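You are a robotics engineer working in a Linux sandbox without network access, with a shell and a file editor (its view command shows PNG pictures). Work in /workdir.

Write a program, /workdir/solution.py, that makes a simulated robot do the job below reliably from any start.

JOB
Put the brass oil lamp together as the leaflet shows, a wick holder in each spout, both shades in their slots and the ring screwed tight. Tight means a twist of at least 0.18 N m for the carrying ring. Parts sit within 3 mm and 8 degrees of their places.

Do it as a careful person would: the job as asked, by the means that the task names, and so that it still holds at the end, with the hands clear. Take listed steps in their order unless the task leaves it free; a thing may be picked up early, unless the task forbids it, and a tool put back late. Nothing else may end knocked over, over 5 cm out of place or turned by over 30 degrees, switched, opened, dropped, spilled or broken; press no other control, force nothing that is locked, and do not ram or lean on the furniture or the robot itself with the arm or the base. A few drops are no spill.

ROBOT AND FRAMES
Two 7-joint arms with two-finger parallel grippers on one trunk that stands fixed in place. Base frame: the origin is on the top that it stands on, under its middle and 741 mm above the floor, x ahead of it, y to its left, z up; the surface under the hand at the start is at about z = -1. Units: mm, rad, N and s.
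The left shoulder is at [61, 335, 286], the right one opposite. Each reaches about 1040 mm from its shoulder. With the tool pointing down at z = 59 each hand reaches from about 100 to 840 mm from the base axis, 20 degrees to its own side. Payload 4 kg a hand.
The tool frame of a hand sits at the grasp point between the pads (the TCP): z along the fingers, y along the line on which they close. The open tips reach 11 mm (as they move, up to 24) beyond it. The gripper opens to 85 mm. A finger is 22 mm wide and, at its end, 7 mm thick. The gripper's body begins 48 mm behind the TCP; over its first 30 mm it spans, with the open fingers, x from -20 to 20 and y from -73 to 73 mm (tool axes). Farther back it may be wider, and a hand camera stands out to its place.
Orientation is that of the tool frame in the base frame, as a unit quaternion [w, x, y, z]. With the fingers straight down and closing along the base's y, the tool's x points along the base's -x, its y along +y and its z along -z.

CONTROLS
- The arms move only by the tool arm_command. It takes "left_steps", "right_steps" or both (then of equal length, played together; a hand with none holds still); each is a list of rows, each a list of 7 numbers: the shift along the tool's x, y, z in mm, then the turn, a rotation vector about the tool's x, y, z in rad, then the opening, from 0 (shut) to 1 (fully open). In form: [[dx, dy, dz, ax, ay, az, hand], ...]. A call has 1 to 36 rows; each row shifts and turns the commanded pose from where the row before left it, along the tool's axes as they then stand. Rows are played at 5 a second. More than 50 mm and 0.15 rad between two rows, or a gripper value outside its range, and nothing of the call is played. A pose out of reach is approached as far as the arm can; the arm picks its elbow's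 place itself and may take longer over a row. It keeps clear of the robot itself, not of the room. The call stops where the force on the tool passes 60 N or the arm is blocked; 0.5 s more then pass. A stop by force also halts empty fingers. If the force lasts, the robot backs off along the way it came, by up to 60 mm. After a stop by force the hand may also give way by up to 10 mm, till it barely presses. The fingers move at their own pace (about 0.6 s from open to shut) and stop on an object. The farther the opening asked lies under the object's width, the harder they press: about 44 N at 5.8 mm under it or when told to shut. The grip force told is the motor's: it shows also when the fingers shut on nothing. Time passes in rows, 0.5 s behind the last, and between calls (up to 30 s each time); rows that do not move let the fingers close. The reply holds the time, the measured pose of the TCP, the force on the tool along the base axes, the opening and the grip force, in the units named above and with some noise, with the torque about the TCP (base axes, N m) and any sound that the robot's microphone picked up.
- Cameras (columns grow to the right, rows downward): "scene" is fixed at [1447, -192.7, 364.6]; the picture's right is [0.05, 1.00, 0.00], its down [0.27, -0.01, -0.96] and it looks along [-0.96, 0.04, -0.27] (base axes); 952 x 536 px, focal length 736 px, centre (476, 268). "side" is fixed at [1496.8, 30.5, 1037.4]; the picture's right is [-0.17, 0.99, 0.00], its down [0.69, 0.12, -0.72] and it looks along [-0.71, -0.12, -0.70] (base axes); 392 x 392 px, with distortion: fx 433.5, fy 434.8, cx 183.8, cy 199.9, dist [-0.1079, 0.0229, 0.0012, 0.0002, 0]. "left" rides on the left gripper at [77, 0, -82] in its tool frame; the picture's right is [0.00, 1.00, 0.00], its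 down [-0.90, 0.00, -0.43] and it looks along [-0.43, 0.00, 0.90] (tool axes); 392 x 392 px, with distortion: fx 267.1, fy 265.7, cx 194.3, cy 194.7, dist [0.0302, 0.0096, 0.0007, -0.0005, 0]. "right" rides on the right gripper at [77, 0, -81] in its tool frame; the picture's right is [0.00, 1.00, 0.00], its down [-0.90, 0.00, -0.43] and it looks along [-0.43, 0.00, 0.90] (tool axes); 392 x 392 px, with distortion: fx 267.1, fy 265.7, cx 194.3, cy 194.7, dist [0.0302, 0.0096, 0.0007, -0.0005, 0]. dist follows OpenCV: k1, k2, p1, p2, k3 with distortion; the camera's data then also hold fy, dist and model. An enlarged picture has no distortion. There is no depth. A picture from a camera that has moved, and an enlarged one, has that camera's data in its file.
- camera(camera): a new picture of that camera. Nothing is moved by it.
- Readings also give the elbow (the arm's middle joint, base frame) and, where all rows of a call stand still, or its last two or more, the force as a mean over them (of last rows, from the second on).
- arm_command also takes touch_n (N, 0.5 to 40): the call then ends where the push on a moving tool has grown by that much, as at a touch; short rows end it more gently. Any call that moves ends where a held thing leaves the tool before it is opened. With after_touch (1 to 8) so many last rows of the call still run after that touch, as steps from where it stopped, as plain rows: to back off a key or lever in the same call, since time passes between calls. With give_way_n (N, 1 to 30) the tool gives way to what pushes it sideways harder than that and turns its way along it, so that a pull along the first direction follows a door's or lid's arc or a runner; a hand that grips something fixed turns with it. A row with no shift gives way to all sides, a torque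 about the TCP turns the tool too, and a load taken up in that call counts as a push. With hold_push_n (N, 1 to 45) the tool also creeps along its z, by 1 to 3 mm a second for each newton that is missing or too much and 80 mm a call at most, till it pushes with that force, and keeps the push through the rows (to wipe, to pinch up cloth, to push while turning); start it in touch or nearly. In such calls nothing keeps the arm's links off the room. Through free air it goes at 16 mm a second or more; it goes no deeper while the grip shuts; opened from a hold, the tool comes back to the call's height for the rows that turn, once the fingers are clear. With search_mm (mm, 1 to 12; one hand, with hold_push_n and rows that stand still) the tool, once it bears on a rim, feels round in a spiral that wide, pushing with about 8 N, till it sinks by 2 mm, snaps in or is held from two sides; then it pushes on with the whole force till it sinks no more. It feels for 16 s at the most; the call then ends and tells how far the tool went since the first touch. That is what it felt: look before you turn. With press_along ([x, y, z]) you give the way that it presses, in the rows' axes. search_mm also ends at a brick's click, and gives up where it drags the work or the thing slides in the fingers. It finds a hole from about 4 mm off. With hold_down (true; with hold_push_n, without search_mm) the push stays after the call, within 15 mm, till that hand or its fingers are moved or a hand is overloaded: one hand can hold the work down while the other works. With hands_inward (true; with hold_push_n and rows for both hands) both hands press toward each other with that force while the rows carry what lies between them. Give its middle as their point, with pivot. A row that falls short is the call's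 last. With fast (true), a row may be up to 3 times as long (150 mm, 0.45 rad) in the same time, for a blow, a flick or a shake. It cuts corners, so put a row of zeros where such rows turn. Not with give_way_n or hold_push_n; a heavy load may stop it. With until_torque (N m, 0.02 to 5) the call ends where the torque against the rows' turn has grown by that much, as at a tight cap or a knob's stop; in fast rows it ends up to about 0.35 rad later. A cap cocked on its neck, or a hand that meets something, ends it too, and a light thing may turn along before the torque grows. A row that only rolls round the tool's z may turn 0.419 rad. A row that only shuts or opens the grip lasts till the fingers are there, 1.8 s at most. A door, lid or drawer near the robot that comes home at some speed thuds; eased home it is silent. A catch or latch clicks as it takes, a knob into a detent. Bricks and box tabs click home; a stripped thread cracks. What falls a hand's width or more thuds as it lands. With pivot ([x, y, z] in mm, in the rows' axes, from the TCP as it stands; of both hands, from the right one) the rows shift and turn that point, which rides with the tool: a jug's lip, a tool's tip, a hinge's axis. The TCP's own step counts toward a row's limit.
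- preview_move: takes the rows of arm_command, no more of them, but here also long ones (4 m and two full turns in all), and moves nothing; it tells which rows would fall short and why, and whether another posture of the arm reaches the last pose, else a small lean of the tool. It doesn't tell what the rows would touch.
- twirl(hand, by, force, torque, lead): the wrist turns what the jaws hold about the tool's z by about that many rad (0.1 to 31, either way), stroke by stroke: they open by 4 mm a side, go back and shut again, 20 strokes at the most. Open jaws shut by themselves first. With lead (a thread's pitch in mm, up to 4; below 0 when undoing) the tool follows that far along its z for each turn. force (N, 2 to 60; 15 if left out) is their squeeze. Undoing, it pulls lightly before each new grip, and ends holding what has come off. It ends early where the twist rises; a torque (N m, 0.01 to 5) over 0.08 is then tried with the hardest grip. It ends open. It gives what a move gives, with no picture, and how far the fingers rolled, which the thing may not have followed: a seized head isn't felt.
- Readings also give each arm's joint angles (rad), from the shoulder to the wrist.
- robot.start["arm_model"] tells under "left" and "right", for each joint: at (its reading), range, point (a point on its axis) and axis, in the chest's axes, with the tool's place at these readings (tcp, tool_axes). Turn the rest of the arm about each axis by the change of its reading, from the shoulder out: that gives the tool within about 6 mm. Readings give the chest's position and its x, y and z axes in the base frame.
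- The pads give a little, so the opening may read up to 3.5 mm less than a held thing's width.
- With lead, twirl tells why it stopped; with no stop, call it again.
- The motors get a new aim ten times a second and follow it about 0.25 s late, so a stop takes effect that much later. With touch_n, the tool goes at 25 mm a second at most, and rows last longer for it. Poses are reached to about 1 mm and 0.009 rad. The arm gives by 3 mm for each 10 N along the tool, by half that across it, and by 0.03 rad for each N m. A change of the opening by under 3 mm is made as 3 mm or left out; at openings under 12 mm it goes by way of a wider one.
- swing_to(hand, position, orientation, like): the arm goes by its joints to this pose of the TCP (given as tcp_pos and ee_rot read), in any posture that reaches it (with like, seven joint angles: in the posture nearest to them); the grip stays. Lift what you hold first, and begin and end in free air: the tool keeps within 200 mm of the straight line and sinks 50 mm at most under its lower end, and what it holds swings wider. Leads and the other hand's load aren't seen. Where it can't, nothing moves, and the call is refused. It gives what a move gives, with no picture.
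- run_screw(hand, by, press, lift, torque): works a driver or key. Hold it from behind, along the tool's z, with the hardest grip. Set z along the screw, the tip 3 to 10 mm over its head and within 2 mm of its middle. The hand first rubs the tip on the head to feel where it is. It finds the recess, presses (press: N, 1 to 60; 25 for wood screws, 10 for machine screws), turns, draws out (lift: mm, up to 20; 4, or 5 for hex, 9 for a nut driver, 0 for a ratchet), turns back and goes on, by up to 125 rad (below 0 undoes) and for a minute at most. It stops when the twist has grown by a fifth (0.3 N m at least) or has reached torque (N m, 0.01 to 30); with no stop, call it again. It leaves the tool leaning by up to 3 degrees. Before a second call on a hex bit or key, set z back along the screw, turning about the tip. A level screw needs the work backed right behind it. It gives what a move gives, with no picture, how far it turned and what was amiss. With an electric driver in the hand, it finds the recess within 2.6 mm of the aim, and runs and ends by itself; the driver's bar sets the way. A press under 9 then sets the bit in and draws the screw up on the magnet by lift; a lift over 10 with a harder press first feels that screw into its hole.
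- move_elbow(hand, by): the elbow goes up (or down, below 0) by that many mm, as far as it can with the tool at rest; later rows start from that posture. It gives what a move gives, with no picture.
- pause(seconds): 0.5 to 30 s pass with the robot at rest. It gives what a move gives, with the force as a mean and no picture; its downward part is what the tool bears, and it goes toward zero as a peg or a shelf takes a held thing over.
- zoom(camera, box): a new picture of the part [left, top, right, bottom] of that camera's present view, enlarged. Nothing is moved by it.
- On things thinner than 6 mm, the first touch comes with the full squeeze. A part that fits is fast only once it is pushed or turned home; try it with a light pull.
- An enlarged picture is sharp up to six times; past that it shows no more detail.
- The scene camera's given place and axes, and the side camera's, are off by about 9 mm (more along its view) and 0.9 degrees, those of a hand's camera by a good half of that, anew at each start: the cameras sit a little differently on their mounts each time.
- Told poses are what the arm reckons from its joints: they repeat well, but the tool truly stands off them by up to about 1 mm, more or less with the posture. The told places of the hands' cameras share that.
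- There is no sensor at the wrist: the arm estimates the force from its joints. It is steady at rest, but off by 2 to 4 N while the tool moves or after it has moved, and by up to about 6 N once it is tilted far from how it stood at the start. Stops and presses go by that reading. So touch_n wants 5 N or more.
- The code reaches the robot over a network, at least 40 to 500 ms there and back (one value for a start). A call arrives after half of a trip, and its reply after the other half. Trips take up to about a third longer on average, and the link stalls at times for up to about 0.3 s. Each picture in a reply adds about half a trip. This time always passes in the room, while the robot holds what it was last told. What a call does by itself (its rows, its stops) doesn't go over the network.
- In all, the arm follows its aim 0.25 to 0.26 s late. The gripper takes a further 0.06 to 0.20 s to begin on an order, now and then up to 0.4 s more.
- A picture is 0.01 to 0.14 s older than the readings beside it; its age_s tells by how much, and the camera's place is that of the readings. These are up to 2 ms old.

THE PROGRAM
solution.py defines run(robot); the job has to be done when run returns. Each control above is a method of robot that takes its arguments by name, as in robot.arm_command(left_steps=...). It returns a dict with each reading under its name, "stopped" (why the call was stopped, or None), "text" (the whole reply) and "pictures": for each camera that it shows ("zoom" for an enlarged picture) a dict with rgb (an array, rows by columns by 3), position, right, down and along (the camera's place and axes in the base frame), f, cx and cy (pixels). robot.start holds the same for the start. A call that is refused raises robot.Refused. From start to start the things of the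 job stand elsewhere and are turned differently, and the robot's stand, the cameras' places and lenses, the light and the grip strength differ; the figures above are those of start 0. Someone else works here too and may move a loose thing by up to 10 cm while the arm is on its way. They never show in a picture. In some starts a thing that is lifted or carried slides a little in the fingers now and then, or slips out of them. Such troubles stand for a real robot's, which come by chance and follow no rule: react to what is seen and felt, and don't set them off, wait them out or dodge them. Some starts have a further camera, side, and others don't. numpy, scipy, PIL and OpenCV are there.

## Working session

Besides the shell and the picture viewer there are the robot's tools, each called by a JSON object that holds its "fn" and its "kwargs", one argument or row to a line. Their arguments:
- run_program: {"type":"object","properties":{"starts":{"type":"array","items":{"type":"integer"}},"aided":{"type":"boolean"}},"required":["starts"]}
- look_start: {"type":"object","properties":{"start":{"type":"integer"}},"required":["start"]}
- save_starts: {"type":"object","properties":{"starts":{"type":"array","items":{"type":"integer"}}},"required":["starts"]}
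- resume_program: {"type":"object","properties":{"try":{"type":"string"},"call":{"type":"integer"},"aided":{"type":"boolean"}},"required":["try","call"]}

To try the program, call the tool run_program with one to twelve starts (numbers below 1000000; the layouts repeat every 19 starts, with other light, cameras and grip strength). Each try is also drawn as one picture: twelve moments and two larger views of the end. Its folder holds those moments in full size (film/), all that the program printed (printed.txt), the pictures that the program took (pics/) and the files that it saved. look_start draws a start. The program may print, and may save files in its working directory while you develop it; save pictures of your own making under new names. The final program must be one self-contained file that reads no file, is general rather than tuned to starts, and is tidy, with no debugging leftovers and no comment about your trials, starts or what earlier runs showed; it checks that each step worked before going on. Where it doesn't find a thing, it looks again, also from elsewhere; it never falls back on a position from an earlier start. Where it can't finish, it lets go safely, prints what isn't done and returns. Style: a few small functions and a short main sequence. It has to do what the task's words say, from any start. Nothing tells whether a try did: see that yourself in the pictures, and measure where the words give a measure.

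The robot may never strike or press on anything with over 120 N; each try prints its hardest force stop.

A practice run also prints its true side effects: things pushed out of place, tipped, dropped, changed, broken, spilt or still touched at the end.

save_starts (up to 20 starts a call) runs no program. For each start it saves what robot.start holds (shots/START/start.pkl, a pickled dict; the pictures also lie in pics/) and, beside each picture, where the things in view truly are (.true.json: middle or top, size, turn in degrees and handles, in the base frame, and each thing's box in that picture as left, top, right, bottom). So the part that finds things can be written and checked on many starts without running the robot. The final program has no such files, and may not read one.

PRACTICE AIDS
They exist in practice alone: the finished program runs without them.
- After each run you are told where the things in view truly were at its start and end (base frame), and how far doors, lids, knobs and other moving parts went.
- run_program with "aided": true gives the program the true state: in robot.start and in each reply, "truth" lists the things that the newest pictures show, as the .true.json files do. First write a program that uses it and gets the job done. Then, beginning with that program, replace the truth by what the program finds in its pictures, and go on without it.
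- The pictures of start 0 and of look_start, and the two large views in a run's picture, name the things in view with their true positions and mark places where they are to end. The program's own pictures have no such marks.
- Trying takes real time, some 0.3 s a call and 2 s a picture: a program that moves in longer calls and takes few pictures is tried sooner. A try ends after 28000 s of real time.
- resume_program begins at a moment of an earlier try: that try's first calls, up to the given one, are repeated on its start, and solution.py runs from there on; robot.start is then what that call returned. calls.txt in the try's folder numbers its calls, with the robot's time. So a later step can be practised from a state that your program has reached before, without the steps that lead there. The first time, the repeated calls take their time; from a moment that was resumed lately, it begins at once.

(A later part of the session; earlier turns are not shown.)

```bash
cd /workdir && cat src/5_job.py
```

```text
# ---------------------------------------------------------------- moving about

def travel(bench, hand, end):
    room = Room(bench)
    ways = (way for margin in (ROUTE_GAP, 10) for way in room.routes(hand, hand.at, end, hand.opening, hand.load, margin))
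    way = next((way for way in ways if hand.can_go(*way)), None)
    if not way:
        raise Setback(f"the {hand.side} hand finds no way")
    hand.follow(way)


def ease(bench, hand):
    """Takes the arm a little away from its limits."""
    def clearance(T):
        return room.clearance(hand, T, hand.opening, hand.load)

    room, start = Room(bench), hand.at
    steps = start @ pose(RANDOM.normal(0, 25, (100, 3))) @ turned("y", RANDOM.normal(0, 10, (100, 1)))
    for T in sorted(steps, key=lambda T: min(hand.strain(T), 20) + abs(angles_of(T)[1]) / 10 - T[2, 3] / 50):
        if min(clearance(T), clearance((start + T) / 2)) >= min(clearance(start), 10) and hand.can_go(T):
            hand.go(T, stride=15)
            break
    hand.raise_elbow()


def rise(bench, hand):
    """Takes the hand up above all things; as far as the arm needs, also more upright and toward its resting place."""
    for _ in range(6):
        start, (heading, tilt) = hand.at, angles_of(hand.at)
        for inward, upright in sorted(itertools.product((0, 0.15, 0.3, 0.6, 1), (0, 0.5, 1)), key=sum):
            x, y, _ = start[:3, 3] + inward * (hand.rest - start)[:3, 3]
            end = shifted(attitude(heading, tilt * (1 - upright)), (x, y, SAFE_HEIGHT - 20))
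            if not hand.is_up() and hand.strain(end) < np.inf:
                with contextlib.suppress(Setback):
                    travel(bench, hand, end)
        if hand.is_up():
            return
        ease(bench, hand)
    raise Setback(f"the {hand.side} hand is boxed in")


def park(bench, hand):
    if not hand.is_parked():
        rise(bench, hand)
        if not hand.swing(hand.rest):
            travel(bench, hand, hand.rest)


def wake(hand):
    """Brings a hand to its resting place and calibrates its camera."""
    for inward in (0, 40, 80):
        top = shifted(hand.at, (-inward, 0, SAFE_HEIGHT - hand.at[2, 3]))
        if hand.can_go(top) and hand.go(top):
            break
    if not hand.swing(hand.rest):
        hand.move(hand.rest)
    for spin in (25, -50, 25):
        if hand.calibrate():
            break
        hand.move(hand.at @ turned("z", spin))


def survey(bench, hands, scatter):
    """Looks over the whole table; with scatter, from other places than the last time."""
    for hand, other in (hands, hands[::-1]):
        park(bench, other)
        park(bench, hand)
        hand.opening = FULL_OPENING
        for lookout in LOOKOUTS[hand.side]:
            x, y, heading, tilt = lookout + scatter * RANDOM.uniform(-1, 1, 4) * [50, 100, 30, 5]
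            with contextlib.suppress(Setback):
                hand.move(shifted(attitude(heading, tilt), (x, y, SAFE_HEIGHT)))
                bench.look_around(hand)


def feel_table(bench, hands):
    """Measures the table's height by a light touch on a free spot."""
    spots = free_spots(bench, hands, Part(BALL, bench.foot.pose))
    for (other, hand), spot in itertools.product((hands, hands[::-1]), spots):
        above = shifted(attitude(0, 0), spot + (bench.table + tip_depth(0) + 10) * UP)
        with contextlib.suppress(Setback):
            park(bench, other)
            hand.set_opening(0)
            travel(bench, hand, above)
            hand.go(shifted(above, -20 * UP), stride=1, touch_n=7)
            error = hand.at[2, 3] - tip_depth(0) - bench.table
            hand.move(shifted(above, 60 * UP))
            if abs(error) < 7:
                bench.table += error
                bench.loose = [part.set_on(bench.table) for part in bench.loose]
                bench.move_lamp(pose(error * UP))
                return


def viewpoints(bench, hand, place):
    """Takes the open hand to one spot after another around a place, and yields at each."""
    for spot in circle(130, SAFE_HEIGHT - 20, 7)[[0, 2, 4, 6, 1, 3, 5]] + place * [1, 1, 0]:
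        try:
            travel(bench, hand, shifted(attitude(hand.bearing_at(pose(spot)), 15), spot))
        except Setback:
            continue
        hand.set_opening(FULL_OPENING)
        yield


def look_down(bench, hand):
    """Looks at the table around the hand; from more than one side if a part is not to be seen."""
    place = hand.at[:3, 3]
    rise(bench, hand)
    hand.set_opening(FULL_OPENING)
    for _ in itertools.chain([None], itertools.islice(viewpoints(bench, hand, place), 3)):
        bench.look_around(hand)
        if bench.knows_all():
            break


def examine(bench, hands, kind, place):
    """Looks at a place from several sides to find how a part lies there, which one picture may not tell."""
    above = shifted(attitude(0, 0), place + 300 * UP)
    hand, other = sorted(hands, key=lambda hand: hand.strain(above) + hand.is_parked())
    believed = [part for part in bench.loose if norm(part.middle - place) < 20]
    park(bench, other)
    scenes = []
    for _ in itertools.islice(viewpoints(bench, hand, place), 3):
        picture = hand.picture(place, kind.shape.radius + 45)
        picture.screens += [part.solid for part in bench.loose + bench.lamp if part not in believed]
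        scenes.append(Scene(picture, bench.table))
    match, found = locate(kind, scenes, place, [part.pose for part in believed]) if len(scenes) > 1 else (0, None)
    if match > 0.6:
        bench.loose = [part for part in bench.loose if part not in believed]
        bench.loose.append(replace(found.plain().settled(bench.table), examined=True))


def pose_in_seat(bench, hand, seat):
    """How the seat's part stands, if the camera sees it in its place, give or take its own and its carrier's play."""
    part, axis = bench.fitted[seat], bench.foot.pose
    picture = hand.picture(part.middle, min(part.kind.shape.radius, 70) + 20)
    picture.screens += [other.solid for other in bench.lamp if other is not part]
    seen, whole = (len(outline(picture, *part.solid, screens)[0]) for screens in (picture.screens, []))
    guesses = [axis @ turned("z", play) @ inv(axis) @ part.pose for play in (0, 0, 0, -3, 3, -6, 6)]
    guesses += [part.pose @ turned("x", lean) for lean in (-6, -6, 6, 6) if part.kind is SHADE]
    fit = best_of(Fit(part.kind.shape, guess, [picture], (1.5, 1.5, 1, 2, 2, 3)) for guess in guesses)
    is_there = (seen > max(0.3 * whole, 25) and fit.quality > 0.65
                and lean_of(fit.pose) < 10 and norm(apply(fit.pose - fit.guess, part.kind.shape.middle)) < 5
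                and (part.kind is not WICK or picture.cotton_at(fit.pose) > 0.5))
    return fit.pose if is_there else None


def sits(bench, hand, seat):
    """Whether the camera, from where it is, sees the seat's part in its place; a shade has to show its face."""
    eye = apply(inv(bench.goal(seat)), (hand.at @ hand.mount)[:3, 3])
    return (seat.kind is not SHADE or abs(eye[1]) > 0.2 * norm(eye)) and pose_in_seat(bench, hand, seat) is not None


def inspect(bench, hand, seats):
    """Looks at these seats, if need be from all around, and counts just those as done whose parts are seen there."""
    for seat in seats:
        bench.fitted.setdefault(seat, Part(seat.kind, bench.goal(seat)))
    for _ in itertools.chain([None], viewpoints(bench, hand, bench.foot.middle)):
        seats = [seat for seat in seats if not sits(bench, hand, seat)]
        if not seats:
            break
    for seat in seats:
        del bench.fitted[seat]


# ---------------------------------------------------------------- taking and placing

def way_in(bench, plan):
    """The way to the part, if the arm can play that and all the rest of the plan."""
    hand, hold, opening = plan.hand, plan.hold, plan.hold.width + JAW_PLAY
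    taking, leaving = approach(plan.grasp), approach(plan.goal @ hold.tool)
    above = shifted(leaving[2], (plan.seat.depth + 15 if plan.seat else 20) * UP)
    ways = itertools.islice(Room(bench).routes(hand, hand.at, taking[0], opening), 3)
    way = next((way for way in ways if hand.can_go(*way, *taking[1:])), None)
    carries = itertools.islice(Room(bench, plan.part).routes(hand, taking[0], above, hold.width, hold), 3)
    if way and any(hand.can_go(*way, taking[2], *carry, *leaving[::-1]) for carry in carries):
        return way
    return None


def set_out(bench, hands, options):
    """Brings a hand before the part by the easiest of the plans that works, and gives that plan, if any."""
    options = sorted(options, key=lambda plan: plan.cost)
    for _ in range(min(len(options), 30)):
        plan = options.pop(0)
        hand = plan.hand
        park(bench, hands[hand is hands[0]])
        way = way_in(bench, plan)
        if not way and not hand.is_parked():
            park(bench, hand)
            way = way_in(bench, plan)
        if way:
            bench.failed_grasps.append(plan.grasp)
            hand.opening = plan.hold.width + JAW_PLAY
            hand.follow(way)
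            return plan
        options.sort(key=lambda other: other.hand is hand and angle_between(other.grasp, plan.grasp) < 14)
    return None


def is_holding(hand):
    return hand.load is not None and abs(hand.reading("grip_width") - hand.load.width) < min(3, hand.load.width / 2)


def take(bench, plan):
    """Looks at the part once more, grips it and lifts it."""
    hand, hold, part = plan.hand, plan.hold, plan.part
    picture = hand.picture(part.middle, part.kind.shape.radius + 45)
    bench.study(picture)
    seen = [other for other in bench.spare(part.kind) if norm(other.middle - part.middle) < 15]
    if not seen:
        raise Setback(f"the {part.kind.name} is no longer there")
    match, part = Scene(picture, bench.table).judge(seen[0].settled(bench.table))
    bench.loose.remove(seen[0])
    if match < 0.55 or angle_between(nearest_twin(part, plan.start), plan.start) > 15:
        raise Setback(f"the {part.kind.name} is not as it was")
    plan.start = nearest_twin(part, plan.start)
    hover, lifted, grasp = approach(plan.grasp)
    hand.move(hover, (hover + lifted) / 2, stride=20)
    if not (hand.can_go(grasp) and hand.go(lifted, grasp, stride=5, touch_n=8)):
        if norm((hand.at - grasp)[:3, 3]) > 3:
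            bench.loose.append(part)
            hand.move(hover, stride=15)
            raise Setback(f"the hand did not get to the {part.kind.name}")
        hand.go(shifted(hand.at, 1.5 * UP))
    hand.set_opening(0)
    hand.load, hold.tool = hold, inv(plan.start) @ hand.at
    if is_holding(hand):
        hand.go(shifted(hand.at, 15 * UP), hover, stride=12)
    elif part.kind is BEAM and 10 < hand.reading("grip_width") < 14:
        bench.loose.append(Part(BEAM_ON_EDGE, plan.start))
    if not is_holding(hand):
        raise Setback(f"the {part.kind.name} is not in the hand")
    bench.failed_grasps.pop()


def let_go(hand):
    """Opens the hand and draws it back."""
    hand.set_opening(hand.load.width + JAW_PLAY)
    hand.load = None
    hover, lifted, _ = approach(hand.at)
    hand.move(lifted, hover, stride=15)


def held_part(hand):
    return Part(hand.load.kind, hand.at @ inv(hand.load.tool))


def look_in_hand(hand):
    """Measures how the part sits in the fingers."""
    if not is_holding(hand):
        raise Setback(f"the {hand.load.kind.name} has slipped out")
    part, axes = held_part(hand), hand.at[:3, :3]
    picture = hand.picture(part.middle, min(part.kind.shape.radius, 55) + 10)
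    steady = best_of(Fit(*part.solid, [picture], (1.5, 1, 0.7, 0.5, 0.5, 0.5), axes) for _ in range(2))
    slid = best_of(Fit(*part.solid, [picture], (4, 1, 4, 2, 6, 2), axes) for _ in range(5))
    fit = slid if slid.quality > steady.quality + (0.15 if part.kind is SHADE else 0.06) else steady
    hand.load.tool = inv(nearest_twin(Part(part.kind, fit.pose), part.pose)) @ hand.at


def peeking_pose(bench, hand, seat, goal):
    """A tool pose near the seat from which the camera sees past the held part to where it has to go in."""
    room, hold, grip = Room(bench), hand.load, fingers(hand.load.width)
    above = shifted(goal, (seat.depth + 15) * UP) @ hold.tool
    heights = (0, ROD_SHOULDER - ROD_TOP) if seat.carrier is FOOT else (0,)
    mouth = goal[:3, 3] + np.vstack([circle(10, seat.depth + height, 12) for height in heights])
    rated = []
    for back, side, up in itertools.product(range(0, 70, 12), (0, -15, 15, -30, 30), (0, 20, 40)):
        T = shifted(above, apply(turned("z", angles_of(above)[0]), (-back, side, up)))
        screens = [(hold.kind.shape, T @ inv(hold.tool)), (grip, T)]
        hidden = np.any([shape.hides(at, mouth, (T @ hand.mount)[:3, 3]) for shape, at in screens], axis=0)
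        rated.append((300 * hidden.mean() + norm([back, side, up]) + hand.strain(T), T))
    clear = (T for _, T in sorted(rated, key=first) if room.clearance(hand, T, hold.width, hold) > 5)
    return next(clear, above)


def look_at_seat(bench, hand, seat):
    """Measures where the part that carries the seat stands now."""
    carrier = bench.carrier(seat)
    picture = hand.picture(apply(bench.goal(seat), (seat.depth - 8) * UP), 25 if seat.carrier is FOOT else 45)
    picture.screens += [part.solid for part in [held_part(hand)] + bench.lamp if part is not carrier]
    if seat.carrier is FOOT:
        turn_known = any(part.kind is BEAM for part in bench.lamp)
        yaws, play = ((0, 0, 0, -3, 3), 2) if turn_known else ((0, 0, *range(0, 180, 15)), 6)
        fit = best_of(Fit(ROD, carrier.pose @ turned("z", yaw), [picture], (2, 2, 0.3, 0.2, 0.2, play)) for yaw in yaws)
    else:
        fit = best_of(Fit(*carrier.solid, [picture], (2, 2, 0.3, 0.3, 0.3, 4)) for _ in range(5))
    if fit.quality < 0.5:
        raise Setback("the lamp is not where it was")
    found = nearest_twin(Part(carrier.kind, fit.pose), carrier.pose)
    mouth, ahead = apply(found, seat.place + seat.depth * UP), found[:2, 0]
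    if seat.carrier is FOOT and bench.fitted and angle_between(found, carrier.pose) < 8:
        ahead = ahead + carrier.pose[:2, 0]  # the bar is too small for one look to tell its turn well
    found = turned("z", np.degrees(np.arctan2(ahead[1], ahead[0])))
    found[:3, 3] = [*(mouth - apply(found, seat.place))[:2], carrier.pose[2, 3]]
    beyond_play = angle_between(found, carrier.pose) > 7
    bench.move_lamp(found @ inv(carrier.pose) if beyond_play else pose((found - carrier.pose)[:3, 3]))
    carrier.pose = found


def line_up(bench, hand, seat, like):
    """Brings the held part just above its seat, and gives the pose that it is to end in."""
    goal = nearest_twin(Part(seat.kind, bench.goal(seat)), like)
    travel(bench, hand, peeking_pose(bench, hand, seat, goal))
    look_in_hand(hand)
    look_at_seat(bench, hand, seat)
    goal = nearest_twin(Part(seat.kind, bench.goal(seat)), held_part(hand).pose)
    hand.settle(shifted(goal, (seat.depth + 6) * UP) @ hand.load.tool)
    return goal


def lower(hand, height, stride):
    """Lowers the held part straight to a height; tells whether it got there without a touch."""
    drop = held_part(hand).pose[2, 3] - height
    return drop < 0.5 or hand.go(shifted(hand.at, -drop * UP), stride=stride, touch_n=7)


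def slide_home(hand, seat, goal, spiral):
    """Lowers the part onto its seat, feeling for the way where it catches; tells whether it got there."""
    bottom = goal[2, 3]
    stages = [(bottom + max(seat.depth - 22, 7), 2), (bottom + 7, 5), (bottom + seat.release, 1.5)]
    for _ in range(4):
        all(lower(hand, height, stride) for height, stride in stages)
        caught_at = held_part(hand).pose[2, 3]
        if caught_at < bottom + seat.leeway or not is_holding(hand):
            break
        hand.stay(2, search_mm=spiral, hold_push_n=10, press_along=(-hand.at[2, :3]).tolist())
        if held_part(hand).pose[2, 3] > caught_at - 1.5:
            break
    return is_holding(hand) and held_part(hand).pose[2, 3] < bottom + seat.leeway


def straighten(bench, hand, seat, grasp):
    """Pinches a shade that leans in its slot, so that it stands upright."""
    hover, lifted, _ = approach(grasp)
    for _ in range(3):
        found = pose_in_seat(bench, hand, seat)
        if found is None or lean_of(found) < 3:
            break
        hand.set_opening(28)
        hand.move(lifted, grasp, stride=10, touch_n=8)
        hand.set_opening(0)
        hand.go(shifted(hand.at, -3 * UP), stride=1, touch_n=6)
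        hand.set_opening(28)
        hand.move(lifted, hover, stride=15)


def put_down(bench, hand, goal):
    """Stands the held part on the table."""
    travel(bench, hand, shifted(goal, 20 * UP) @ hand.load.tool)
    look_in_hand(hand)
    hand.move(shifted(goal, 8 * UP) @ hand.load.tool, stride=10)
    lower(hand, goal[2, 3] - 3, 1.5)
    bench.loose.append(Part(hand.load.kind, goal))
    let_go(hand)


def tip_over(bench, hand, goal):
    """Leans a part that stood on its edge so far on the table that it falls flat as the fingers draw back."""
    travel(bench, hand, shifted(goal, 20 * UP) @ hand.load.tool)
    lower(hand, goal[2, 3] - 3, 1.5)
    hand.set_opening(hand.load.width + 4)
    hand.load = None
    hand.move(hand.at @ pose((0, 0, -70)), stride=6)
    look_down(bench, hand)


def unload(bench, hand):
    """Frees the hand, leaving what it still holds on the table."""
    if is_holding(hand):
        kind, spots = hand.load.kind, free_spots(bench, [hand], held_part(hand))
        for lean, spot in itertools.product(kind.leans[:2], spots):
            goals = [twin for T in resting_poses(bench, kind, turned("x", lean), spot)
                     for twin in kind.twins(T)[:24 if lean else 1]]
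            for _, goal in stations(Room(bench), hand, hand.load, goals) if is_holding(hand) else []:
                if is_holding(hand):
                    with contextlib.suppress(Setback):
                        put_down(bench, hand, goal)
    if hand.load and not is_holding(hand):
        let_go(hand)


# ---------------------------------------------------------------- the ring

TIGHT = 0.27


def release_twist(hand):
    """Opens the hand, and gives the twist that it had on the ring until then."""
    hand.stay(2)
    twisting = hand.reading("moment")[2]
    hand.opening = 55
    hand.stay(6)
    return twisting - hand.reading("moment")[2]


def screw_tight(hand):
    """Turns the ring, which sits on the thread, by half turns; tells whether the twist shows that it is tight."""
    axis = hand.at[:3, 3] - 2 * UP
    for stroke in range(24):
        before = hand.at
        if hand.roll(hand.twist_at(before) + 95, hold_push_n=6 if stroke < 12 else 20, until_torque=0.33):
            axis[:2] = (before + hand.at)[:2, 3] / 2
        else:
            hand.roll(10)
        if release_twist(hand) > TIGHT:
            return True
        if hand.twist_at(hand.at) < -70:
            hand.roll(-180)
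        hand.go(shifted(attitude(angles_of(hand.at)[0], 0), axis))
        hand.set_opening(0)
        if not is_holding(hand):
            break
    return False


# ---------------------------------------------------------------- the job

def fit_part(bench, plan):
    """Brings the held part to its seat and makes sure that it sits there."""
    hand, seat = plan.hand, plan.seat
    for spiral in (2, 3.5, 5):
        goal = line_up(bench, hand, seat, plan.goal)
        if slide_home(hand, seat, goal, spiral) or not is_holding(hand):
            break
        hand.move(shifted(hand.at, (goal[2, 3] + seat.depth + 15 - held_part(hand).pose[2, 3]) * UP), stride=10)
    else:
        raise Setback(f"the {seat.kind.name} does not go home")
    tight = seat.kind is RING and is_holding(hand) and screw_tight(hand)
    bench.fitted[seat] = Part(seat.kind, pose(goal[:3, 3], held_part(hand).pose[:3, :3]) if tight else goal)
    by_faces, grasp = hand.load.width == SHADE.grips[0].width, hand.at
    let_go(hand)
    if by_faces:
        straighten(bench, hand, seat, grasp)
    if seat.kind is not RING:
        inspect(bench, hand, [seat])
    elif not tight:
        del bench.fitted[seat]
    if seat not in bench.fitted:
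        raise Setback(f"the {seat.kind.name} does not sit in its place")


def advance(bench, hands, seat):
    """Fits a part to the seat if one can be brought there; else moves one, or its neighbour, to a better place."""
    for part in bench.spare(seat.kind):
        if not part.examined and (part.kind is SHADE or part.kind is not RING and not part.is_upright()):
            examine(bench, hands, part.kind, part.middle)
    tries = (set_out(bench, hands, [plan for plan in options if plan.cost < limit])
             for limit, lists in zip((30, np.inf), itertools.tee(choices(bench, hands, seat))) for options in lists)
    plan = next(filter(None, tries), None)
    if not plan:
        raise Setback(f"the {seat.kind.name} cannot be taken where it is")
    take(bench, plan)
    if plan.seat:
        fit_part(bench, plan)
    elif Part(plan.part.kind, plan.goal).is_on_edge():
        tip_over(bench, plan.hand, plan.goal)
    else:
        put_down(bench, plan.hand, plan.goal)
    plan.hand.raise_elbow()


def recover(bench, hands):
    """Frees the hand that was at work, takes it up and looks how things stand now."""
    for hand in hands:
        with contextlib.suppress(Setback):
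            unload(bench, hand)
        with contextlib.suppress(Setback):
            rise(bench, hand)
            if not hand.load and not hand.is_parked():
                look_down(bench, hand)


def work_on(bench, hands, seat, afresh):
    """One attempt at a step, or a new look over the table; then a check of what may have fallen off the lamp."""
    if any(hand.load for hand in hands):
        raise Setback("a hand is not free")
    doubtful = []
    while bench.puzzles and not bench.spare(seat.kind):
        place = bench.puzzles.pop()
        if all(norm(place - other) > 30 for other in bench.puzzles + [part.middle for part in bench.loose]):
            examine(bench, hands, seat.kind, place)
    if afresh or not bench.spare(seat.kind):
        survey(bench, hands, scatter=1)
        doubtful = [seat] if bench.missing(seat.kind) and seat.kind is not RING else []
    else:
        advance(bench, hands, seat)
    if not bench.open_seats or any(hand.heard_fall for hand in hands):
        hands[0].heard_fall = hands[1].heard_fall = False
        doubtful += [seat for seat in bench.fitted if seat.carrier is not FOOT]
    inspect(bench, min(hands, key=Hand.is_parked), doubtful)


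def prepare(bench, hands):
    """Calibrates the cameras, finds the parts and measures the table."""
    for hand in hands:
        wake(hand)
    for scatter in (0, 1, 1):
        if not bench.knows_all():
            survey(bench, hands, scatter)
    if not bench.foot:
        raise Setback("the lamp's foot is nowhere to be seen")
    feel_table(bench, hands)


def assemble(bench, hands):
    """Works on the first step that is not done, until all are or one has failed too often."""
    attempts = collections.Counter()
    while bench.open_seats and attempts[bench.open_seats[0]] < 14:
        seat = bench.open_seats[0]
        attempts[seat] += 1
        try:
            work_on(bench, hands, seat, afresh=attempts[seat] % 4 == 0)
        except Setback as setback:
            print(f"Setback: {setback}.")
            recover(bench, hands)


def run(robot):
    hands, bench = [Hand(robot, "left"), Hand(robot, "right")], Bench()
    try:
        prepare(bench, hands)
        assemble(bench, hands)
        for hand in hands:
            park(bench, hand)
    except Setback as setback:
        print(f"Stopped: {setback}.")
    undone = ", ".join(seat.kind.name for seat in bench.open_seats)
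    print(f"Not fitted: {undone}." if undone else "The lamp is put together.")
```

```bash
cd /workdir && cat src/4_bench.py
```

```text
# ---------------------------------------------------------------- what stands where

CELL = 5
CELLS = np.mgrid[-300:1100:CELL, -950:550:CELL, 0:1].transpose(1, 2, 3, 0)[:, :, 0].astype(float)
LOOKOUTS = {"left": [(400, 100, 0, 20), (210, 190, 35, -5)],
            "right": [(330, -550, -40, 15), (650, -330, 0, 25), (450, -150, 0, 25), (210, -190, 0, -5)]}


class Bench:
    """The table, the loose parts on it, and the lamp as far as it is built; puzzles are places of unknown brass."""

    def __init__(self):
        self.table, self.loose, self.foot, self.fitted = -4.0, [], None, {}
        self.free, self.wood = np.zeros((2,) + CELLS.shape[:2], bool)
        self.failed_grasps, self.puzzles = [], []

    @property
    def lamp(self):
        return [self.foot, *self.fitted.values()] if self.foot else []

    @property
    def open_seats(self):
        return [seat for seat in STEPS if seat not in self.fitted]

    def spare(self, kind):
        return [part for part in self.loose if part.kind.name == kind.name]

    def missing(self, kind):
        return kind.count - len(self.spare(kind)) - sum(part.kind is kind for part in self.lamp)

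    def knows_all(self):
        return self.foot is not None and not any(map(self.missing, KINDS))

    def carrier(self, seat):
        return next(part for part in self.lamp if part.kind is seat.carrier)

    def goal(self, seat):
        return self.carrier(seat).pose @ pose(seat.place)

    def lamp_kind(self):
        """The lamp as one thing to look for."""
        placed = [(part.kind.shape, inv(self.foot.pose) @ part.pose) for part in self.lamp] or [(FOOT.shape, pose())]
        shape = Shape([apply(T, piece) for shape, T in placed for piece in shape.pieces])
        return Kind("lamp", shape, [], period=180)

    def move_lamp(self, change):
        for part in self.lamp:
            part.pose = change @ part.pose

    def note(self, part, picture):
        """Takes in a part that was just seen, in place of what was believed before."""
        if part.kind in KINDS:
            self.loose = [old for old in self.loose if norm((old.middle - part.middle)[:2]) > 12] + [part]
            if self.missing(part.kind) < 0:
                self.loose.remove(self.spare(part.kind)[0])
        elif self.foot:
            self.move_lamp(nearest_twin(part, self.foot.pose) @ inv(self.foot.pose))
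        else:
            self.foot = Part(FOOT, Fit(FOOT.shape, part.pose, [picture], (2, 2, 4, 0.01, 0.01, 5)).pose)
            self.table = self.foot.pose[2, 3]

    def study(self, picture):
        scene = Scene(picture, self.table)
        self.loose = [part for part in self.loose if not scene.lacks(part)]
        scene.votes[scene.covered_by([part for part in self.loose if part.examined])] = 0
        for patch in scene.strangers(self.loose + self.lamp):
            for part in scene.parts_in(patch, KINDS + [self.lamp_kind()]):
                self.note(part, picture)

    def chart(self, scene):
        picture = scene.picture
        for layer, mask, height in ((self.free, picture.colours.table, 0), (self.wood, picture.colours.wood, WOOD_HEIGHT)):
            pixels = picture.project(CELLS + (self.table + height) * UP)
            layer |= picture.holds(pixels) & (sample(np.float32(mask & ~scene.hidden), pixels) > 0.5)

    def look_around(self, hand):
        """Takes an overview from where the hand is, and a closer picture of all that is new in it."""
        scene = Scene(hand.picture(), self.table)
        self.chart(scene)
        self.loose = [part for part in self.loose if not scene.lacks(part)]
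        for patch in scene.strangers(self.loose + self.lamp):
            place = scene.place_of(patch, self.table + 15)
            if scene.covered_by(self.loose + self.lamp)[patch].mean() < 0.95 and norm(place) < 1100:
                self.study(hand.picture(place, 125))
                unknown = patch & scene.picture.colours.brass & ~grown(scene.covered_by(self.loose + self.lamp), 2)
                places = [scene.place_of(rest, self.table + 15) for rest in patches(unknown, 90 * scene.scale ** 2)]
                self.puzzles += [place for place in places if self.is_in_sight(place, scene.picture.eye[:3, 3])]
        if self.knows_all():
            self.puzzles.clear()

    def is_in_sight(self, place, eye):
        """Whether the line of sight to a place passes the leaflet by."""
        points = self.fixtures()
        leaflet = cKDTree(points[points[:, 2] > self.table + WOOD_HEIGHT + 1])
        return leaflet.query(np.linspace(place, eye, 60))[0].min() > 20

    def fixtures(self):
        """Points on the wooden blocks, and on a box around the leaflet: the one large thing that is not the lamp."""
        top = np.zeros(self.free.shape, np.uint8)
        fill(top, [np.argwhere(opened(self.free, 3))[:, ::-1]])
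        taken = (top > 0) & ~self.free
        tall = large(opened(taken, 40 / CELL), 25000 / CELL ** 2)
        blocks = grown(opened(taken & self.wood, 1), 2) & taken
        wall = CELLS[tall & grown(~tall, 1)][::2]
        points = [CELLS[blocks] + WOOD_HEIGHT * UP, CELLS[::4, ::4][tall[::4, ::4]] + LEAFLET_HEIGHT * UP]
        return np.vstack(points + [wall + z * UP for z in range(LEAFLET_HEIGHT, 0, -25)]) + self.table * UP


def nearest_twin(part, like):
    """Of the poses that the part may as well be said to have, the one that is turned most like the given."""
    change = inv(part.pose) @ like
    spin = np.degrees(np.arctan2(change[1, 0] - change[0, 1], change[0, 0] + change[1, 1]))
    return part.pose @ turned("z", 180 * round(spin / 180) if part.kind.period == 180 else spin)


# ---------------------------------------------------------------- planning

LEAST_GAP, ROUTE_GAP, JAW_PLAY, LEAST_TILT, MOST_TILT = 1.5, 24, 13, -62, 72


def lowest(boxes, T):
    reach = np.minimum((boxes[:, 0:6:2] + boxes[:, 6:]) * T[2, :3], (boxes[:, 1:6:2] - boxes[:, 6:]) * T[2, :3])
    return T[2, 3] + (reach.sum(1) - boxes[:, 6]).min()


def gap(boxes, T, points):
    """The distance, up to 30, between the points and rounded boxes that are mirrored in y."""
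    low, high, rounding = boxes[:, 0:6:2], boxes[:, 1:6:2], boxes[:, 6:]
    local = (points - T[:3, 3]) @ T[:3, :3]
    x, y, z = local.T
    np.abs(y, out=y)
    (x0, _, z0), (x1, y1, z1) = low.min(0) - 30, high.max(0) + 30
    near = local[(y < y1) & (x > x0) & (x < x1) & (z > z0) & (z < z1), None]
    outside = np.maximum(np.maximum(low + rounding - near, near - high + rounding), 0)
    return (np.sqrt(np.einsum("pbk,pbk->pb", outside, outside)) - rounding.T).min(initial=30)


@dataclass(eq=False)
class Hold:
    """A hand's hold on a part; `tool` is the tool's pose in the part's frame."""
    kind: Kind
    tool: np.ndarray
    width: float
    cost: float = 0


class Room:
    """All that a hand has to keep clear of."""

    def __init__(self, bench, without=None):
        parts = [apply(part.pose, part.kind.shape.skin(5)) for part in bench.loose + bench.lamp if part is not without]
        self.table, self.points = bench.table, np.vstack([bench.fixtures(), TRUNK.skin(10), *parts])
        self.tree = cKDTree(self.points)

    def clearance(self, hand, T, opening, load=None):
        boxes = hand_boxes(opening)
        elbow = hand.elbow_at(T)
        arm = np.linspace([hand.wrist_at(T), (hand.shoulder + elbow) / 2], elbow, 6)
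        gaps = [gap(boxes, T, self.points), lowest(boxes[2:], T) - self.table - 4,
                self.tree.query(arm, distance_upper_bound=90)[0].min() - 60]
        if load:
            gaps.append(gap(load.kind.shape.bounds, T @ inv(load.tool), self.points))
            gaps.append(lowest(load.kind.shape.bounds, T @ inv(load.tool)) - self.table)
        return min(gaps)

    def effort(self, hand, T, opening, depth=0):
        """How hard it is to take or leave a part with the tool at T; infinite where it cannot be done."""
        if not LEAST_TILT < angles_of(T)[1] < MOST_TILT:
            return np.inf
        hover, lifted, _ = approach(T)
        stops = [T, shifted(T, (depth + 15) * UP), shifted(T, depth / 2 * UP), (hover + lifted) / 2, hover]
        total = max(hand.strain(stop) for stop in (stops[0], stops[1], hover))
        total += 4 * max(self.table - lowest(hand_boxes(opening), T), 0) + 10 * abs(T[2, 1])
        for stop in stops:
            if total < np.inf:
                clearance = self.clearance(hand, stop, opening)
                total += 6 / clearance if clearance > LEAST_GAP else np.inf
        return total

    def obstruction(self, eye, part):
        """How far other things reach into the cone of sight from the eye to a part."""
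        shares = np.linspace(0.12, 0.9, 30)
        beside = self.tree.query(part.middle + shares[:, None] * (eye - part.middle))[0]
        return (min(part.kind.shape.radius, 30) * (1 - shares) + 3 - beside).max(initial=0)

    def routes(self, hand, start, end, opening, load=None, margin=ROUTE_GAP):
        """Clear ways between two tool poses that go no higher than they have to, the plainest first."""
        shares = np.linspace(0, 1, 31)[:, None]
        angles = Rotation.from_matrix([start[:3, :3], end[:3, :3]]).as_euler("ZYX", degrees=True)
        headings = [hand.bearing_at(T) + hand.twist_at(T) for T in (start, end)]
        turn, ahead = headings[1] - headings[0], (end - start)[:3, 3] * [1, 1, 0]
        turn = wrapped(turn) if abs(wrapped(turn)) < 30 else turn
        aside = np.cross(UP, ahead) / max(norm(ahead), 1) * np.sin(np.pi * shares)
        at_start, at_end = (self.clearance(hand, T, opening, load) - 0.5 for T in (start, end))
        gaps = np.minimum(np.minimum(at_start + 80 * shares, at_end + 80 * shares[::-1]), margin)[:, 0]
        for bulge, swing in itertools.product((0, 100, -100, 200, -200), (turn, turn - np.copysign(360, turn))):
            if abs(swing) <= max(abs(turn), 270):
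                turns = turned("ZYX", angles[0] + shares * [swing, *wrapped(angles[1] - angles[0])[1:]])
                way = pose(start[:3, 3] + shares * ahead + bulge * aside) @ turns
                way[1:, 2, 3] = min(start[2, 3], end[2, 3]) if load else np.linspace(start, end, 31)[1:, 2, 3]
                way[-1] = end
                if self.lift_clear(hand, way, gaps, opening, load):
                    yield [*way[::3], end]

    def lift_clear(self, hand, way, gaps, opening, load):
        """Lifts the poses of a way, without dips, until each has its gap; tells whether that could be done."""
        def is_clear(T, least):
            in_reach = hand.strain(T) < np.inf or hand.strain(way[0]) > 8
            return in_reach and self.clearance(hand, T, opening, load) >= least

        for T, least in zip(way[1:-1], gaps[1:-1]):
            while not is_clear(T, least):
                T[2, 3] += 20
                if T[2, 3] > SAFE_HEIGHT + 40:
                    return False
        heights = ndimage.maximum_filter1d(way[:, 2, 3], 5)
        way[:, 2, 3] = np.minimum(np.maximum.accumulate(heights), np.maximum.accumulate(heights[::-1])[::-1])
        way[:, 2, 3] = np.interp(range(len(way)), range(0, len(way), 3), way[::3, 2, 3])
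        return all(is_clear(T, min(least, 12)) for T, least in zip(way[1:-1], gaps[1:-1]))


def approach(T):
    """The way in to a part: from behind, along the fingers, and last straight down."""
    lifted = shifted(T, 15 * UP)
    return [lifted @ pose((0, 0, -60)), lifted, T]


def deepest_hold(room, part, grip, tilt):
    """The hold that has the part as deep in the fingers as the table, its neighbours and its seat allow, if any."""
    plumb, turn = (turned("x", grip.roll) @ attitude(grip.heading, angle) for angle in (0, tilt))
    aim = plumb if grip.roll else turn
    twin = min(part.kind.twins(part.pose), key=lambda T: abs((T @ aim)[2, 1]) + (T @ aim)[2, 2])
    slant, snug, wide = angles_of(twin @ turn)[1], hand_boxes(grip.width + 3), hand_boxes(grip.width + JAW_PLAY)
    if not (LEAST_TILT < slant < MOST_TILT and is_level(part.kind, twin @ turn)):
        return None
    keep_off = np.vstack([part.kind.shape.skin(5)] + [SPOUT_RIM] * (part.kind is WICK and not grip.roll))
    around = room.points[[] if part.is_upright() else room.tree.query_ball_point(part.middle, 70)]
    for bite, corner in itertools.product(np.arange(grip.bite, grip.least_bite - 0.1, -0.5), (1, 0.5, 0, -0.5)):
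        touch = (corner * np.clip(slant / 30, -1, 1) * min(bite - 11, 0), 0, tip_depth(grip.width) - bite)
        tool = pose(grip.height * UP) @ turn @ inv(pose(touch))
        if (lowest(snug, twin @ tool) > room.table + grip.tip_gap and gap(snug, tool, keep_off) > 0
                and gap(wide, twin @ tool, around) > LEAST_GAP):
            return Hold(part.kind, tool, grip.width, abs(tilt - grip.tilt) / 10 + (grip.bite - bite) / 10 + grip.cost)
    return None


def holds(room, part):
    """The holds that a part allows as it rests."""
    def is_worth_trying(grip, tilt):
        if part.is_upright():
            return tilt >= -20 and (tilt % 10 == 0 or abs(tilt - grip.tilt) <= 10)
        return tilt % 15 == 0 or not grip.roll

    tries = itertools.product(part.kind.grips, range(-180, 180, 5))
    return filter(None, (deepest_hold(room, part, grip, tilt) for grip, tilt in tries if is_worth_trying(grip, tilt)))


def is_level(kind, T):
    """Whether both fingers of a tool at T are low enough for that kind of part."""
    return abs(T[2, 1]) < {BEAM_ON_EDGE: 0.8, SHADE: 0.65}.get(kind, 0.27)


def stations(room, hand, hold, poses, depth=0):
    """The few easiest of these poses of a part, well apart, as (effort, pose) pairs."""
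    chosen = []
    rated = [(room.effort(hand, T @ hold.tool, hold.width + JAW_PLAY, depth), T) for T in poses
             if is_level(hold.kind, T @ hold.tool) and lowest(hand_boxes(hold.width), T @ hold.tool) > room.table - 2]
    for effort, T in sorted(rated, key=first):
        if effort < np.inf and all(angle_between(T, other) > 25 for _, other in chosen):
            chosen.append((effort, T))
    return chosen[:5]


@dataclass(eq=False)
class Plan:
    """How a hand brings a part from one pose to another: onto a seat, or else onto the table."""
    hand: Hand
    hold: Hold
    part: Part
    start: np.ndarray
    goal: np.ndarray
    seat: Seat
    cost: float

    @property
    def grasp(self):
        return self.start @ self.hold.tool


def plans(bench, hands, part, goals, seat=None, surcharge=0):
    """Ways to bring a part to one of the goals in one hold; the ring's seat needs a hold that can spin it."""
    def drawbacks(hand, T):
        failures = sum(norm((T - old)[:3, 3]) < 15 and angle_between(T, old) < 20 for old in bench.failed_grasps)
        hidden = room.obstruction((approach(T)[0] @ hand.mount)[:3, 3], part)
        return 4 * failures + hidden + angle_between(hand.at, T) / 240

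    room, found = Room(bench, without=part), []
    for hold, hand in itertools.product(holds(room, part), hands):
        cannot_spin = seat and part.kind is RING and lean_of(hold.tool) < 179
        if cannot_spin or not any(is_level(part.kind, goal @ hold.tool) for goal in goals):
            continue
        starts = stations(room, hand, hold, part.kind.twins(part.pose))
        ends = stations(room, hand, hold, goals, seat.depth if seat else 0) if starts else []
        for taking, start in starts:
            cost = surcharge + hold.cost + taking + drawbacks(hand, start @ hold.tool)
            found += [Plan(hand, hold, part, start, goal, seat, cost + leaving + angle_between(start, goal) / 120)
                      for leaving, goal in ends]
    return found


def free_spots(bench, hands, part):
    """Roomy places on the table that both hands can reach, the best first."""
    free = bench.free.copy()
    for other in bench.loose + bench.lamp[:1]:
        free &= norm((CELLS - other.middle)[..., :2], axis=2) > min(other.kind.shape.radius, 100)
    space = ndimage.distance_transform_edt(free)[::4, ::4] * CELL
    rated, spots = [], []
    for spot, around in zip(CELLS[::4, ::4].reshape(-1, 3), space.ravel()):
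        if around > part.kind.shape.radius + 5 and spot[0] > 150:
            strain = sum(min(hand.strain(shifted(attitude(0, 0), spot + 100 * UP)), 8) for hand in hands)
            rated.append((strain + 200 / around + norm(spot - part.middle) / 200, spot))
    for _, spot in sorted(rated, key=first):
        if all(norm(spot - other) > 70 for other in spots):
            spots.append(spot)
    return spots[:5]


def resting_poses(bench, kind, turn, spot):
    """The poses of a part that is so turned on a spot of the table, facing all ways."""
    resting = Part(kind, turn).moved_to(np.zeros(3)).set_on(bench.table)
    return pose(spot) @ turned("z", np.arange(0, 360, 15)[:, None]) @ resting.pose


def plans_to_stand(bench, hands, part, spots):
    """Ways to stand a part upright on one of the spots; one that is on its edge is leaned past its balance."""
    turn = pose()
    if part.is_on_edge():
        facing = np.degrees(np.arctan2(part.pose[0, 1], part.pose[1, 1]))
        turn = turned("zx", [facing, 25 if part.kind is SHADE else 52]) @ part.pose
    elif part.kind is SHADE:
        return []
    return [plan for spot in spots for plan in plans(bench, hands, part, resting_poses(bench, part.kind, turn, spot))]


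def plans_to_fit(bench, hands, part, seat):
    return plans(bench, hands, part, seat.kind.twins(bench.goal(seat)), seat) if part.kind is seat.kind else []


def plans_to_lay(bench, hands, part, spots, seat):
    """Ways to lay a part down anew, such that it is easy to fit or to stand up from there."""
    rated = []
    for spot in spots:
        for T in resting_poses(bench, part.kind, turned("x", part.kind.leans[1]), spot)[::2]:
            laid = Part(part.kind, T)
            onward = plans_to_fit(bench, hands, laid, seat) + plans_to_stand(bench, hands, laid, [spot])
            rated.append((min((plan.cost for plan in onward), default=50), T))
    return [plan for cost, T in sorted(rated, key=first)[:20]
            for plan in plans(bench, hands, part, part.kind.twins(T), surcharge=cost - min(map(first, rated)))]


def choices(bench, hands, seat):
    """Lists of plans that help to fill a seat, the most direct first."""
    spare = bench.spare(seat.kind)
    for part in spare:
        yield plans_to_fit(bench, hands, part, seat)
    neighbours = [(norm(part.middle - spare[0].middle) - part.kind.shape.radius, part)
                  for part in bench.loose if part not in spare]
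    for part in spare + [part for distance, part in sorted(neighbours, key=first) if distance < 70]:
        spots = free_spots(bench, hands, part)
        yield plans_to_stand(bench, hands, part, spots)
        if not part.is_upright() and len(part.kind.leans) > 1:
            yield plans_to_lay(bench, hands, part, spots, seat)
```

```bash
cd /workdir && cat src/3_hand.py; cat ev.sh ctx.sh
```

```text
# ---------------------------------------------------------------- hands

FULL_OPENING, SAFE_HEIGHT, ELBOW_HEIGHT = 85, 380, 520
SHOULDER, UPPER_ARM, FOREARM, WRIST = np.array([60.0, 330.0, 286.0]), 421, 314, 310


def attitude(heading, tilt):
    """Fingers down and camera toward the heading, then tilted so that the fingers point that way."""
    return turned("ZYX", [heading, -tilt, 180])


def angles_of(T):
    """The heading and the tilt of a tool."""
    return np.degrees([np.arctan2(T[0, 1], -T[1, 1]), np.arctan2(T[2, 0], -T[2, 2])])


def tip_depth(opening):
    return np.sqrt(57.15 ** 2 - (opening / 2 - 5.1) ** 2) - 32.5


def hand_boxes(opening):
    """The hand as boxes mirrored in y: ranges of x, y and z in the tool frame, and the rounding."""
    y, tip = opening / 2, tip_depth(opening)
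    return np.array([[-11, 11, y, y + 6.5, tip - 38, tip, 2],  # pad
                     [-7.5, 7.5, y + 6, y + 13, tip - 45, tip - 6, 2],  # finger
                     [-19.5, 19.5, y + 3, y + 20, tip - 75, tip - 38, 5],  # inner knuckle
                     [-13, 13, y + 10, y + 32, -90, tip - 50, 6],  # outer knuckle
                     [-20, 20, -45, 45, -100, -48, 5],  # palm
                     [-34, 34, -45, 45, -110, -76, 8],  # heel of the palm
                     [-10, 10, 30, 62 + y / 6, -101, tip - 72, 6],  # link
                     [-56, -32, -17, 17, -116, -77, 2],  # plug
                     [66, 99, -22, 22, -111, -77, 10],  # camera
                     [-38, 38, -45, 45, -240, -96, 15],  # body
                     [0, 75, -46, 46, -165, -110, 10],  # camera mount
                     [-65, 65, -65, 65, -370, -200, 55]])  # wrist


def mirrored(boxes):
    return Shape([box(b[:2], side * b[2:4], b[4:6]) for b in boxes for side in (-1, 1)])


def fingers(opening):
    return mirrored(hand_boxes(opening)[:5])


PAD_STRIPES = mirrored(np.array([[10.98, 11, 42.55, 44.1, -26, 8.3], [10.98, 11, 44.1, 49.15, -26, 8.3]]))
TRUNK = Shape([lathe((54, -5), (51, 55)), box((-100, 53), (-27, 27), (55, 118)),
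               np.vstack([circle(20, 100) - [20, 0, 0], circle(20, 700) - [120, 0, 0]])]
              + [piece + SHOULDER * [1, side, 0] for side in (-1, 1)
                 for piece in (lathe((48, 0), (50, 340)), box((-51, 51), (-51, 51), (-5, 8)))])


def rows_through(start, way, opening, stride, swing):
    rows = []
    for here, there in zip([start, *way], way):
        change = inv(here) @ there
        turn = Rotation.from_matrix(change[:3, :3]).as_rotvec()
        count = int(max(norm(change[:3, 3]) / stride, norm(turn) / swing)) + 1
        for i in range(count):
            shift = Rotation.from_rotvec(-turn * i / count).apply(change[:3, 3] / count)
            rows.append(np.r_[shift, turn / count, opening / FULL_OPENING].tolist())
    return rows


class Hand:
    """One arm with its gripper and camera. `load` is the hold on the part that it carries, if any."""

    def __init__(self, robot, side):
        self.robot, self.side, self.reply = robot, side, robot.start
        self.opening, self.load, self.heard_fall = FULL_OPENING, None, False
        self.outward = 1 if side == "left" else -1
        self.shoulder = SHOULDER * [1, self.outward, 1]
        self.rest = shifted(attitude(30 * self.outward, 0), (380, 560 * self.outward, SAFE_HEIGHT))
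        self.lens = robot.start["pictures"][side]
        axes = Rotation.from_matrix(np.array([self.lens[k] for k in ("right", "down", "along")]).T)
        self.mount = inv(self.at) @ pose(self.lens["position"], axes.as_matrix())

    def reading(self, name):
        return np.array(self.reply[f"{self.side}_{name}"])

    @property
    def at(self):
        return pose(self.reading("tcp_pos"), Rotation.from_quat(np.roll(self.reading("ee_rot"), -1)).as_matrix())

    def is_parked(self):
        return norm((self.at - self.rest)[:3, 3]) < 10

    def is_up(self):
        return self.at[2, 3] > SAFE_HEIGHT - 35

    def wrist_at(self, T):
        return T[:3, 3] - WRIST * T[:3, 2]

    def bearing_at(self, T):
        x, y, _ = self.wrist_at(T) - self.shoulder
        return np.degrees(np.arctan2(y, x))

    def twist_at(self, T):
        return wrapped(angles_of(T)[0] - self.bearing_at(T))

    def elbow_at(self, T):
        """The highest place that the elbow can have with the tool at T."""
        ahead = self.wrist_at(T) - self.shoulder
        along = (UPPER_ARM ** 2 - FOREARM ** 2 + ahead @ ahead) / (2 * norm(ahead))
        ahead /= norm(ahead)
        across = UP - ahead * ahead[2]
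        return self.shoulder + along * ahead + np.sqrt(max(UPPER_ARM ** 2 - along ** 2, 0)) * across / norm(across)

    def strain(self, T):
        """How near the arm is to its limits with the tool at T; infinite beyond them."""
        ahead = self.wrist_at(T) - self.shoulder
        bend = np.degrees(np.arccos(np.clip((self.wrist_at(T) - self.elbow_at(T)) @ T[:3, 2] / FOREARM, -1, 1)))
        slack = np.array([UPPER_ARM + FOREARM - 6 - norm(ahead), norm(ahead) - 255, norm(ahead[:2]) - 40,
                          3 * (120 - bend), 3 * (150 - abs(self.bearing_at(T)))])
        return (50 / (slack + 5)).sum() + (self.twist_at(T) / 150) ** 4 if slack.min() > 0 else np.inf

    def play(self, rows, **manner):
        """Plays the rows and tells whether all of them ran."""
        for begin in range(0, len(rows), 36):
            try:
                self.reply = self.robot.arm_command(**{f"{self.side}_steps": rows[begin:begin + 36]}, **manner)
            except self.robot.Refused:
                return False
            self.heard_fall |= "thud" in self.reply["text"]
            if self.reply["stopped"] or "out of reach" in self.reply["text"]:
                return False
        return True

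    def stay(self, count=1, **manner):
        self.play([[0, 0, 0, 0, 0, 0, self.opening / FULL_OPENING]] * count, **manner)

    def roll(self, angle, **manner):
        count = int(abs(angle) / 22) + 1
        return self.play([[0, 0, 0, 0, 0, float(np.radians(angle / count)), self.opening / FULL_OPENING]] * count, **manner)

    def set_opening(self, opening):
        self.opening = float(opening)
        self.stay()

    def go(self, *way, stride=40, swing=0.14, **manner):
        return self.play(rows_through(self.at, way, self.opening, stride, swing), **manner)

    def can_go(self, *way):
        rows = rows_through(self.at, way, self.opening, 1000, 1.6)
        try:
            return "every row is in reach" in self.robot.preview_move(**{f"{self.side}_steps": rows})["text"]
        except self.robot.Refused:
            return False

    def move(self, *way, **manner):
        if not (self.can_go(*way) and self.go(*way, **manner)):
            raise Setback(f"the {self.side} hand did not get through")

    def settle(self, T):
        """Goes to a pose as exactly as the arm can."""
        self.move(T, stride=15, touch_n=9)
        for _ in range(3):
            miss = T[:3, 3] - self.at[:3, 3]
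            if abs(miss[:2]).max() > 0.55:
                self.go(shifted(self.at, 0.8 * miss))

    def swing(self, T):
        """Goes by the joints into a posture with the elbow up, and tells whether there was a way."""
        for _ in range(3):
            with contextlib.suppress(self.robot.Refused):
                self.reply = self.robot.swing_to(
                    hand=self.side, position=T[:3, 3].tolist(),
                    orientation=np.roll(Rotation.from_matrix(T[:3, :3]).as_quat(), 1).tolist(),
                    like=[float(np.radians(-self.outward * self.bearing_at(T))), 0, 0, 1.5, 0, 1, 0])
                return True
        return False

    def raise_elbow(self, height=np.inf):
        """Lifts a sagging elbow; the lower it is, the less it may sag."""
        elbow = self.reading("elbow")[2]
        sag = min(self.elbow_at(self.at)[2], height) - elbow
        if sag > np.interp(elbow, (380, ELBOW_HEIGHT), (5, 40)):
            with contextlib.suppress(self.robot.Refused):
                self.reply = self.robot.move_elbow(hand=self.side, by=float(min(0.9 * sag, 200)))

    def follow(self, way):
        """Goes a long way in legs and lifts the elbow after each, so that the arm stays above the leaflet."""
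        leg = []
        for T in way:
            leg.append(T)
            if T is way[-1] or norm(self.wrist_at(T) - self.wrist_at(self.at)) + 3 * angle_between(T, self.at) > 200:
                self.move(*leg, stride=35 if self.load else 45)
                self.raise_elbow(ELBOW_HEIGHT)
                leg = []

    def picture(self, point=None, radius=0):
        """An undistorted picture of the surroundings of a point, or of all that the camera sees."""
        whole = Picture(self.lens, self.at @ self.mount)
        middle, half = whole.size / 2, whole.size[0] / 2
        if point is not None:
            half = np.clip(radius * whole.scale_at(point), half / 6, half)
            middle = np.clip(whole.project(point), half, whole.size - half)
        frame = np.clip(np.r_[middle - half, middle + half], 0, whole.size[0]).tolist()
        data = self.robot.zoom(camera=self.side, box=frame)["pictures"]["zoom"]
        return Picture(data, whole.eye, [(fingers(self.reading("grip_width")), self.at), (TRUNK, pose())])

    def calibrate(self):
        """Finds how the camera really sits, from the stripes on the open pads."""
        pictures = [self.picture(apply(self.at, (11, y, -11)), 33) for y in (-46, 46)]
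        for picture in pictures:
            picture.eye, picture.screens = self.mount, []
        best = Fit(PAD_STRIPES, pose(), pictures, (4, 4, 4, 0.3, 0.3, 0.3))
        for scatter in (5, 2) * 12:
            guess = pose(best.pose[:3, 3] + scatter * RANDOM.normal(size=3))
            best = best_of([best, Fit(PAD_STRIPES, guess, pictures, (2, 2, 2, 0.3, 0.3, 0.3))])
        self.mount = inv(best.pose) @ self.mount
        return best.quality > 0.85
# sh ev.sh RUN FROMPATTERN N [SKIP]: events only (no moves)
awk -v p="$2" 'index($0,p){f=1} f' runs/$1/out.txt | grep -vE "^#|^   plans|!! advance|^Setback" | tail -n +$((${4:-0}+1)) | head -$3 | sed -E 's/ +/ /g; s/\[ /[/g; s/ \]/]/g; s/([0-9]\.[0-9])[0-9]/\1/g; s/ cpu.*//; s/true yaw/y/; s/ tilt / t/' | cut -c1-${W:-150}
# sh ctx.sh RUN PATTERN BEFORE AFTER [MAX]: compact context of a pattern
grep -m ${5:-1} -B$3 -A$4 -E "$2" runs/$1/out.txt | sed -E 's/ +/ /g; s/\[ /[/g; s/ \]/]/g; s/; the commanded pose.*//; s/the force on the tool changed by as much as was asked/TOUCH/; s/ \((left|right) hand\)//; s/([0-9]\.[0-9])[0-9]/\1/g; s/ Mz [-.0-9]+ q \[[^]]*\]//' | cut -c1-${W:-200}
```

```bash
cd /workdir && grep -nE "INJECT|Setback|!!" runs/021_start1/out.txt | cut -c1-160 | head -50
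```

```text
197:   INJECT wick holder
201:   !! take the wick holder is not in the hand
202:   !! advance the wick holder is not in the hand
203:Setback: the wick holder is not in the hand.
271:   !! advance the wick holder does not sit in its place
272:Setback: the wick holder does not sit in its place.
539:   !! advance the wick holder cannot be taken where it is
540:Setback: the wick holder cannot be taken where it is.
728:   !! advance the wick holder cannot be taken where it is
729:Setback: the wick holder cannot be taken where it is.
954:   !! advance the wick holder cannot be taken where it is
955:Setback: the wick holder cannot be taken where it is.
1143:   !! advance the wick holder cannot be taken where it is
1144:Setback: the wick holder cannot be taken where it is.
1332:   !! advance the wick holder cannot be taken where it is
1333:Setback: the wick holder cannot be taken where it is.
1559:   !! advance the wick holder cannot be taken where it is
1560:Setback: the wick holder cannot be taken where it is.
1748:   !! advance the wick holder cannot be taken where it is
1749:Setback: the wick holder cannot be taken where it is.
1937:   !! advance the wick holder cannot be taken where it is
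1938:Setback: the wick holder cannot be taken where it is.
2164:   !! advance the wick holder cannot be taken where it is
2165:Setback: the wick holder cannot be taken where it is.
2353:   !! advance the wick holder cannot be taken where it is
2354:Setback: the wick holder cannot be taken where it is.
```

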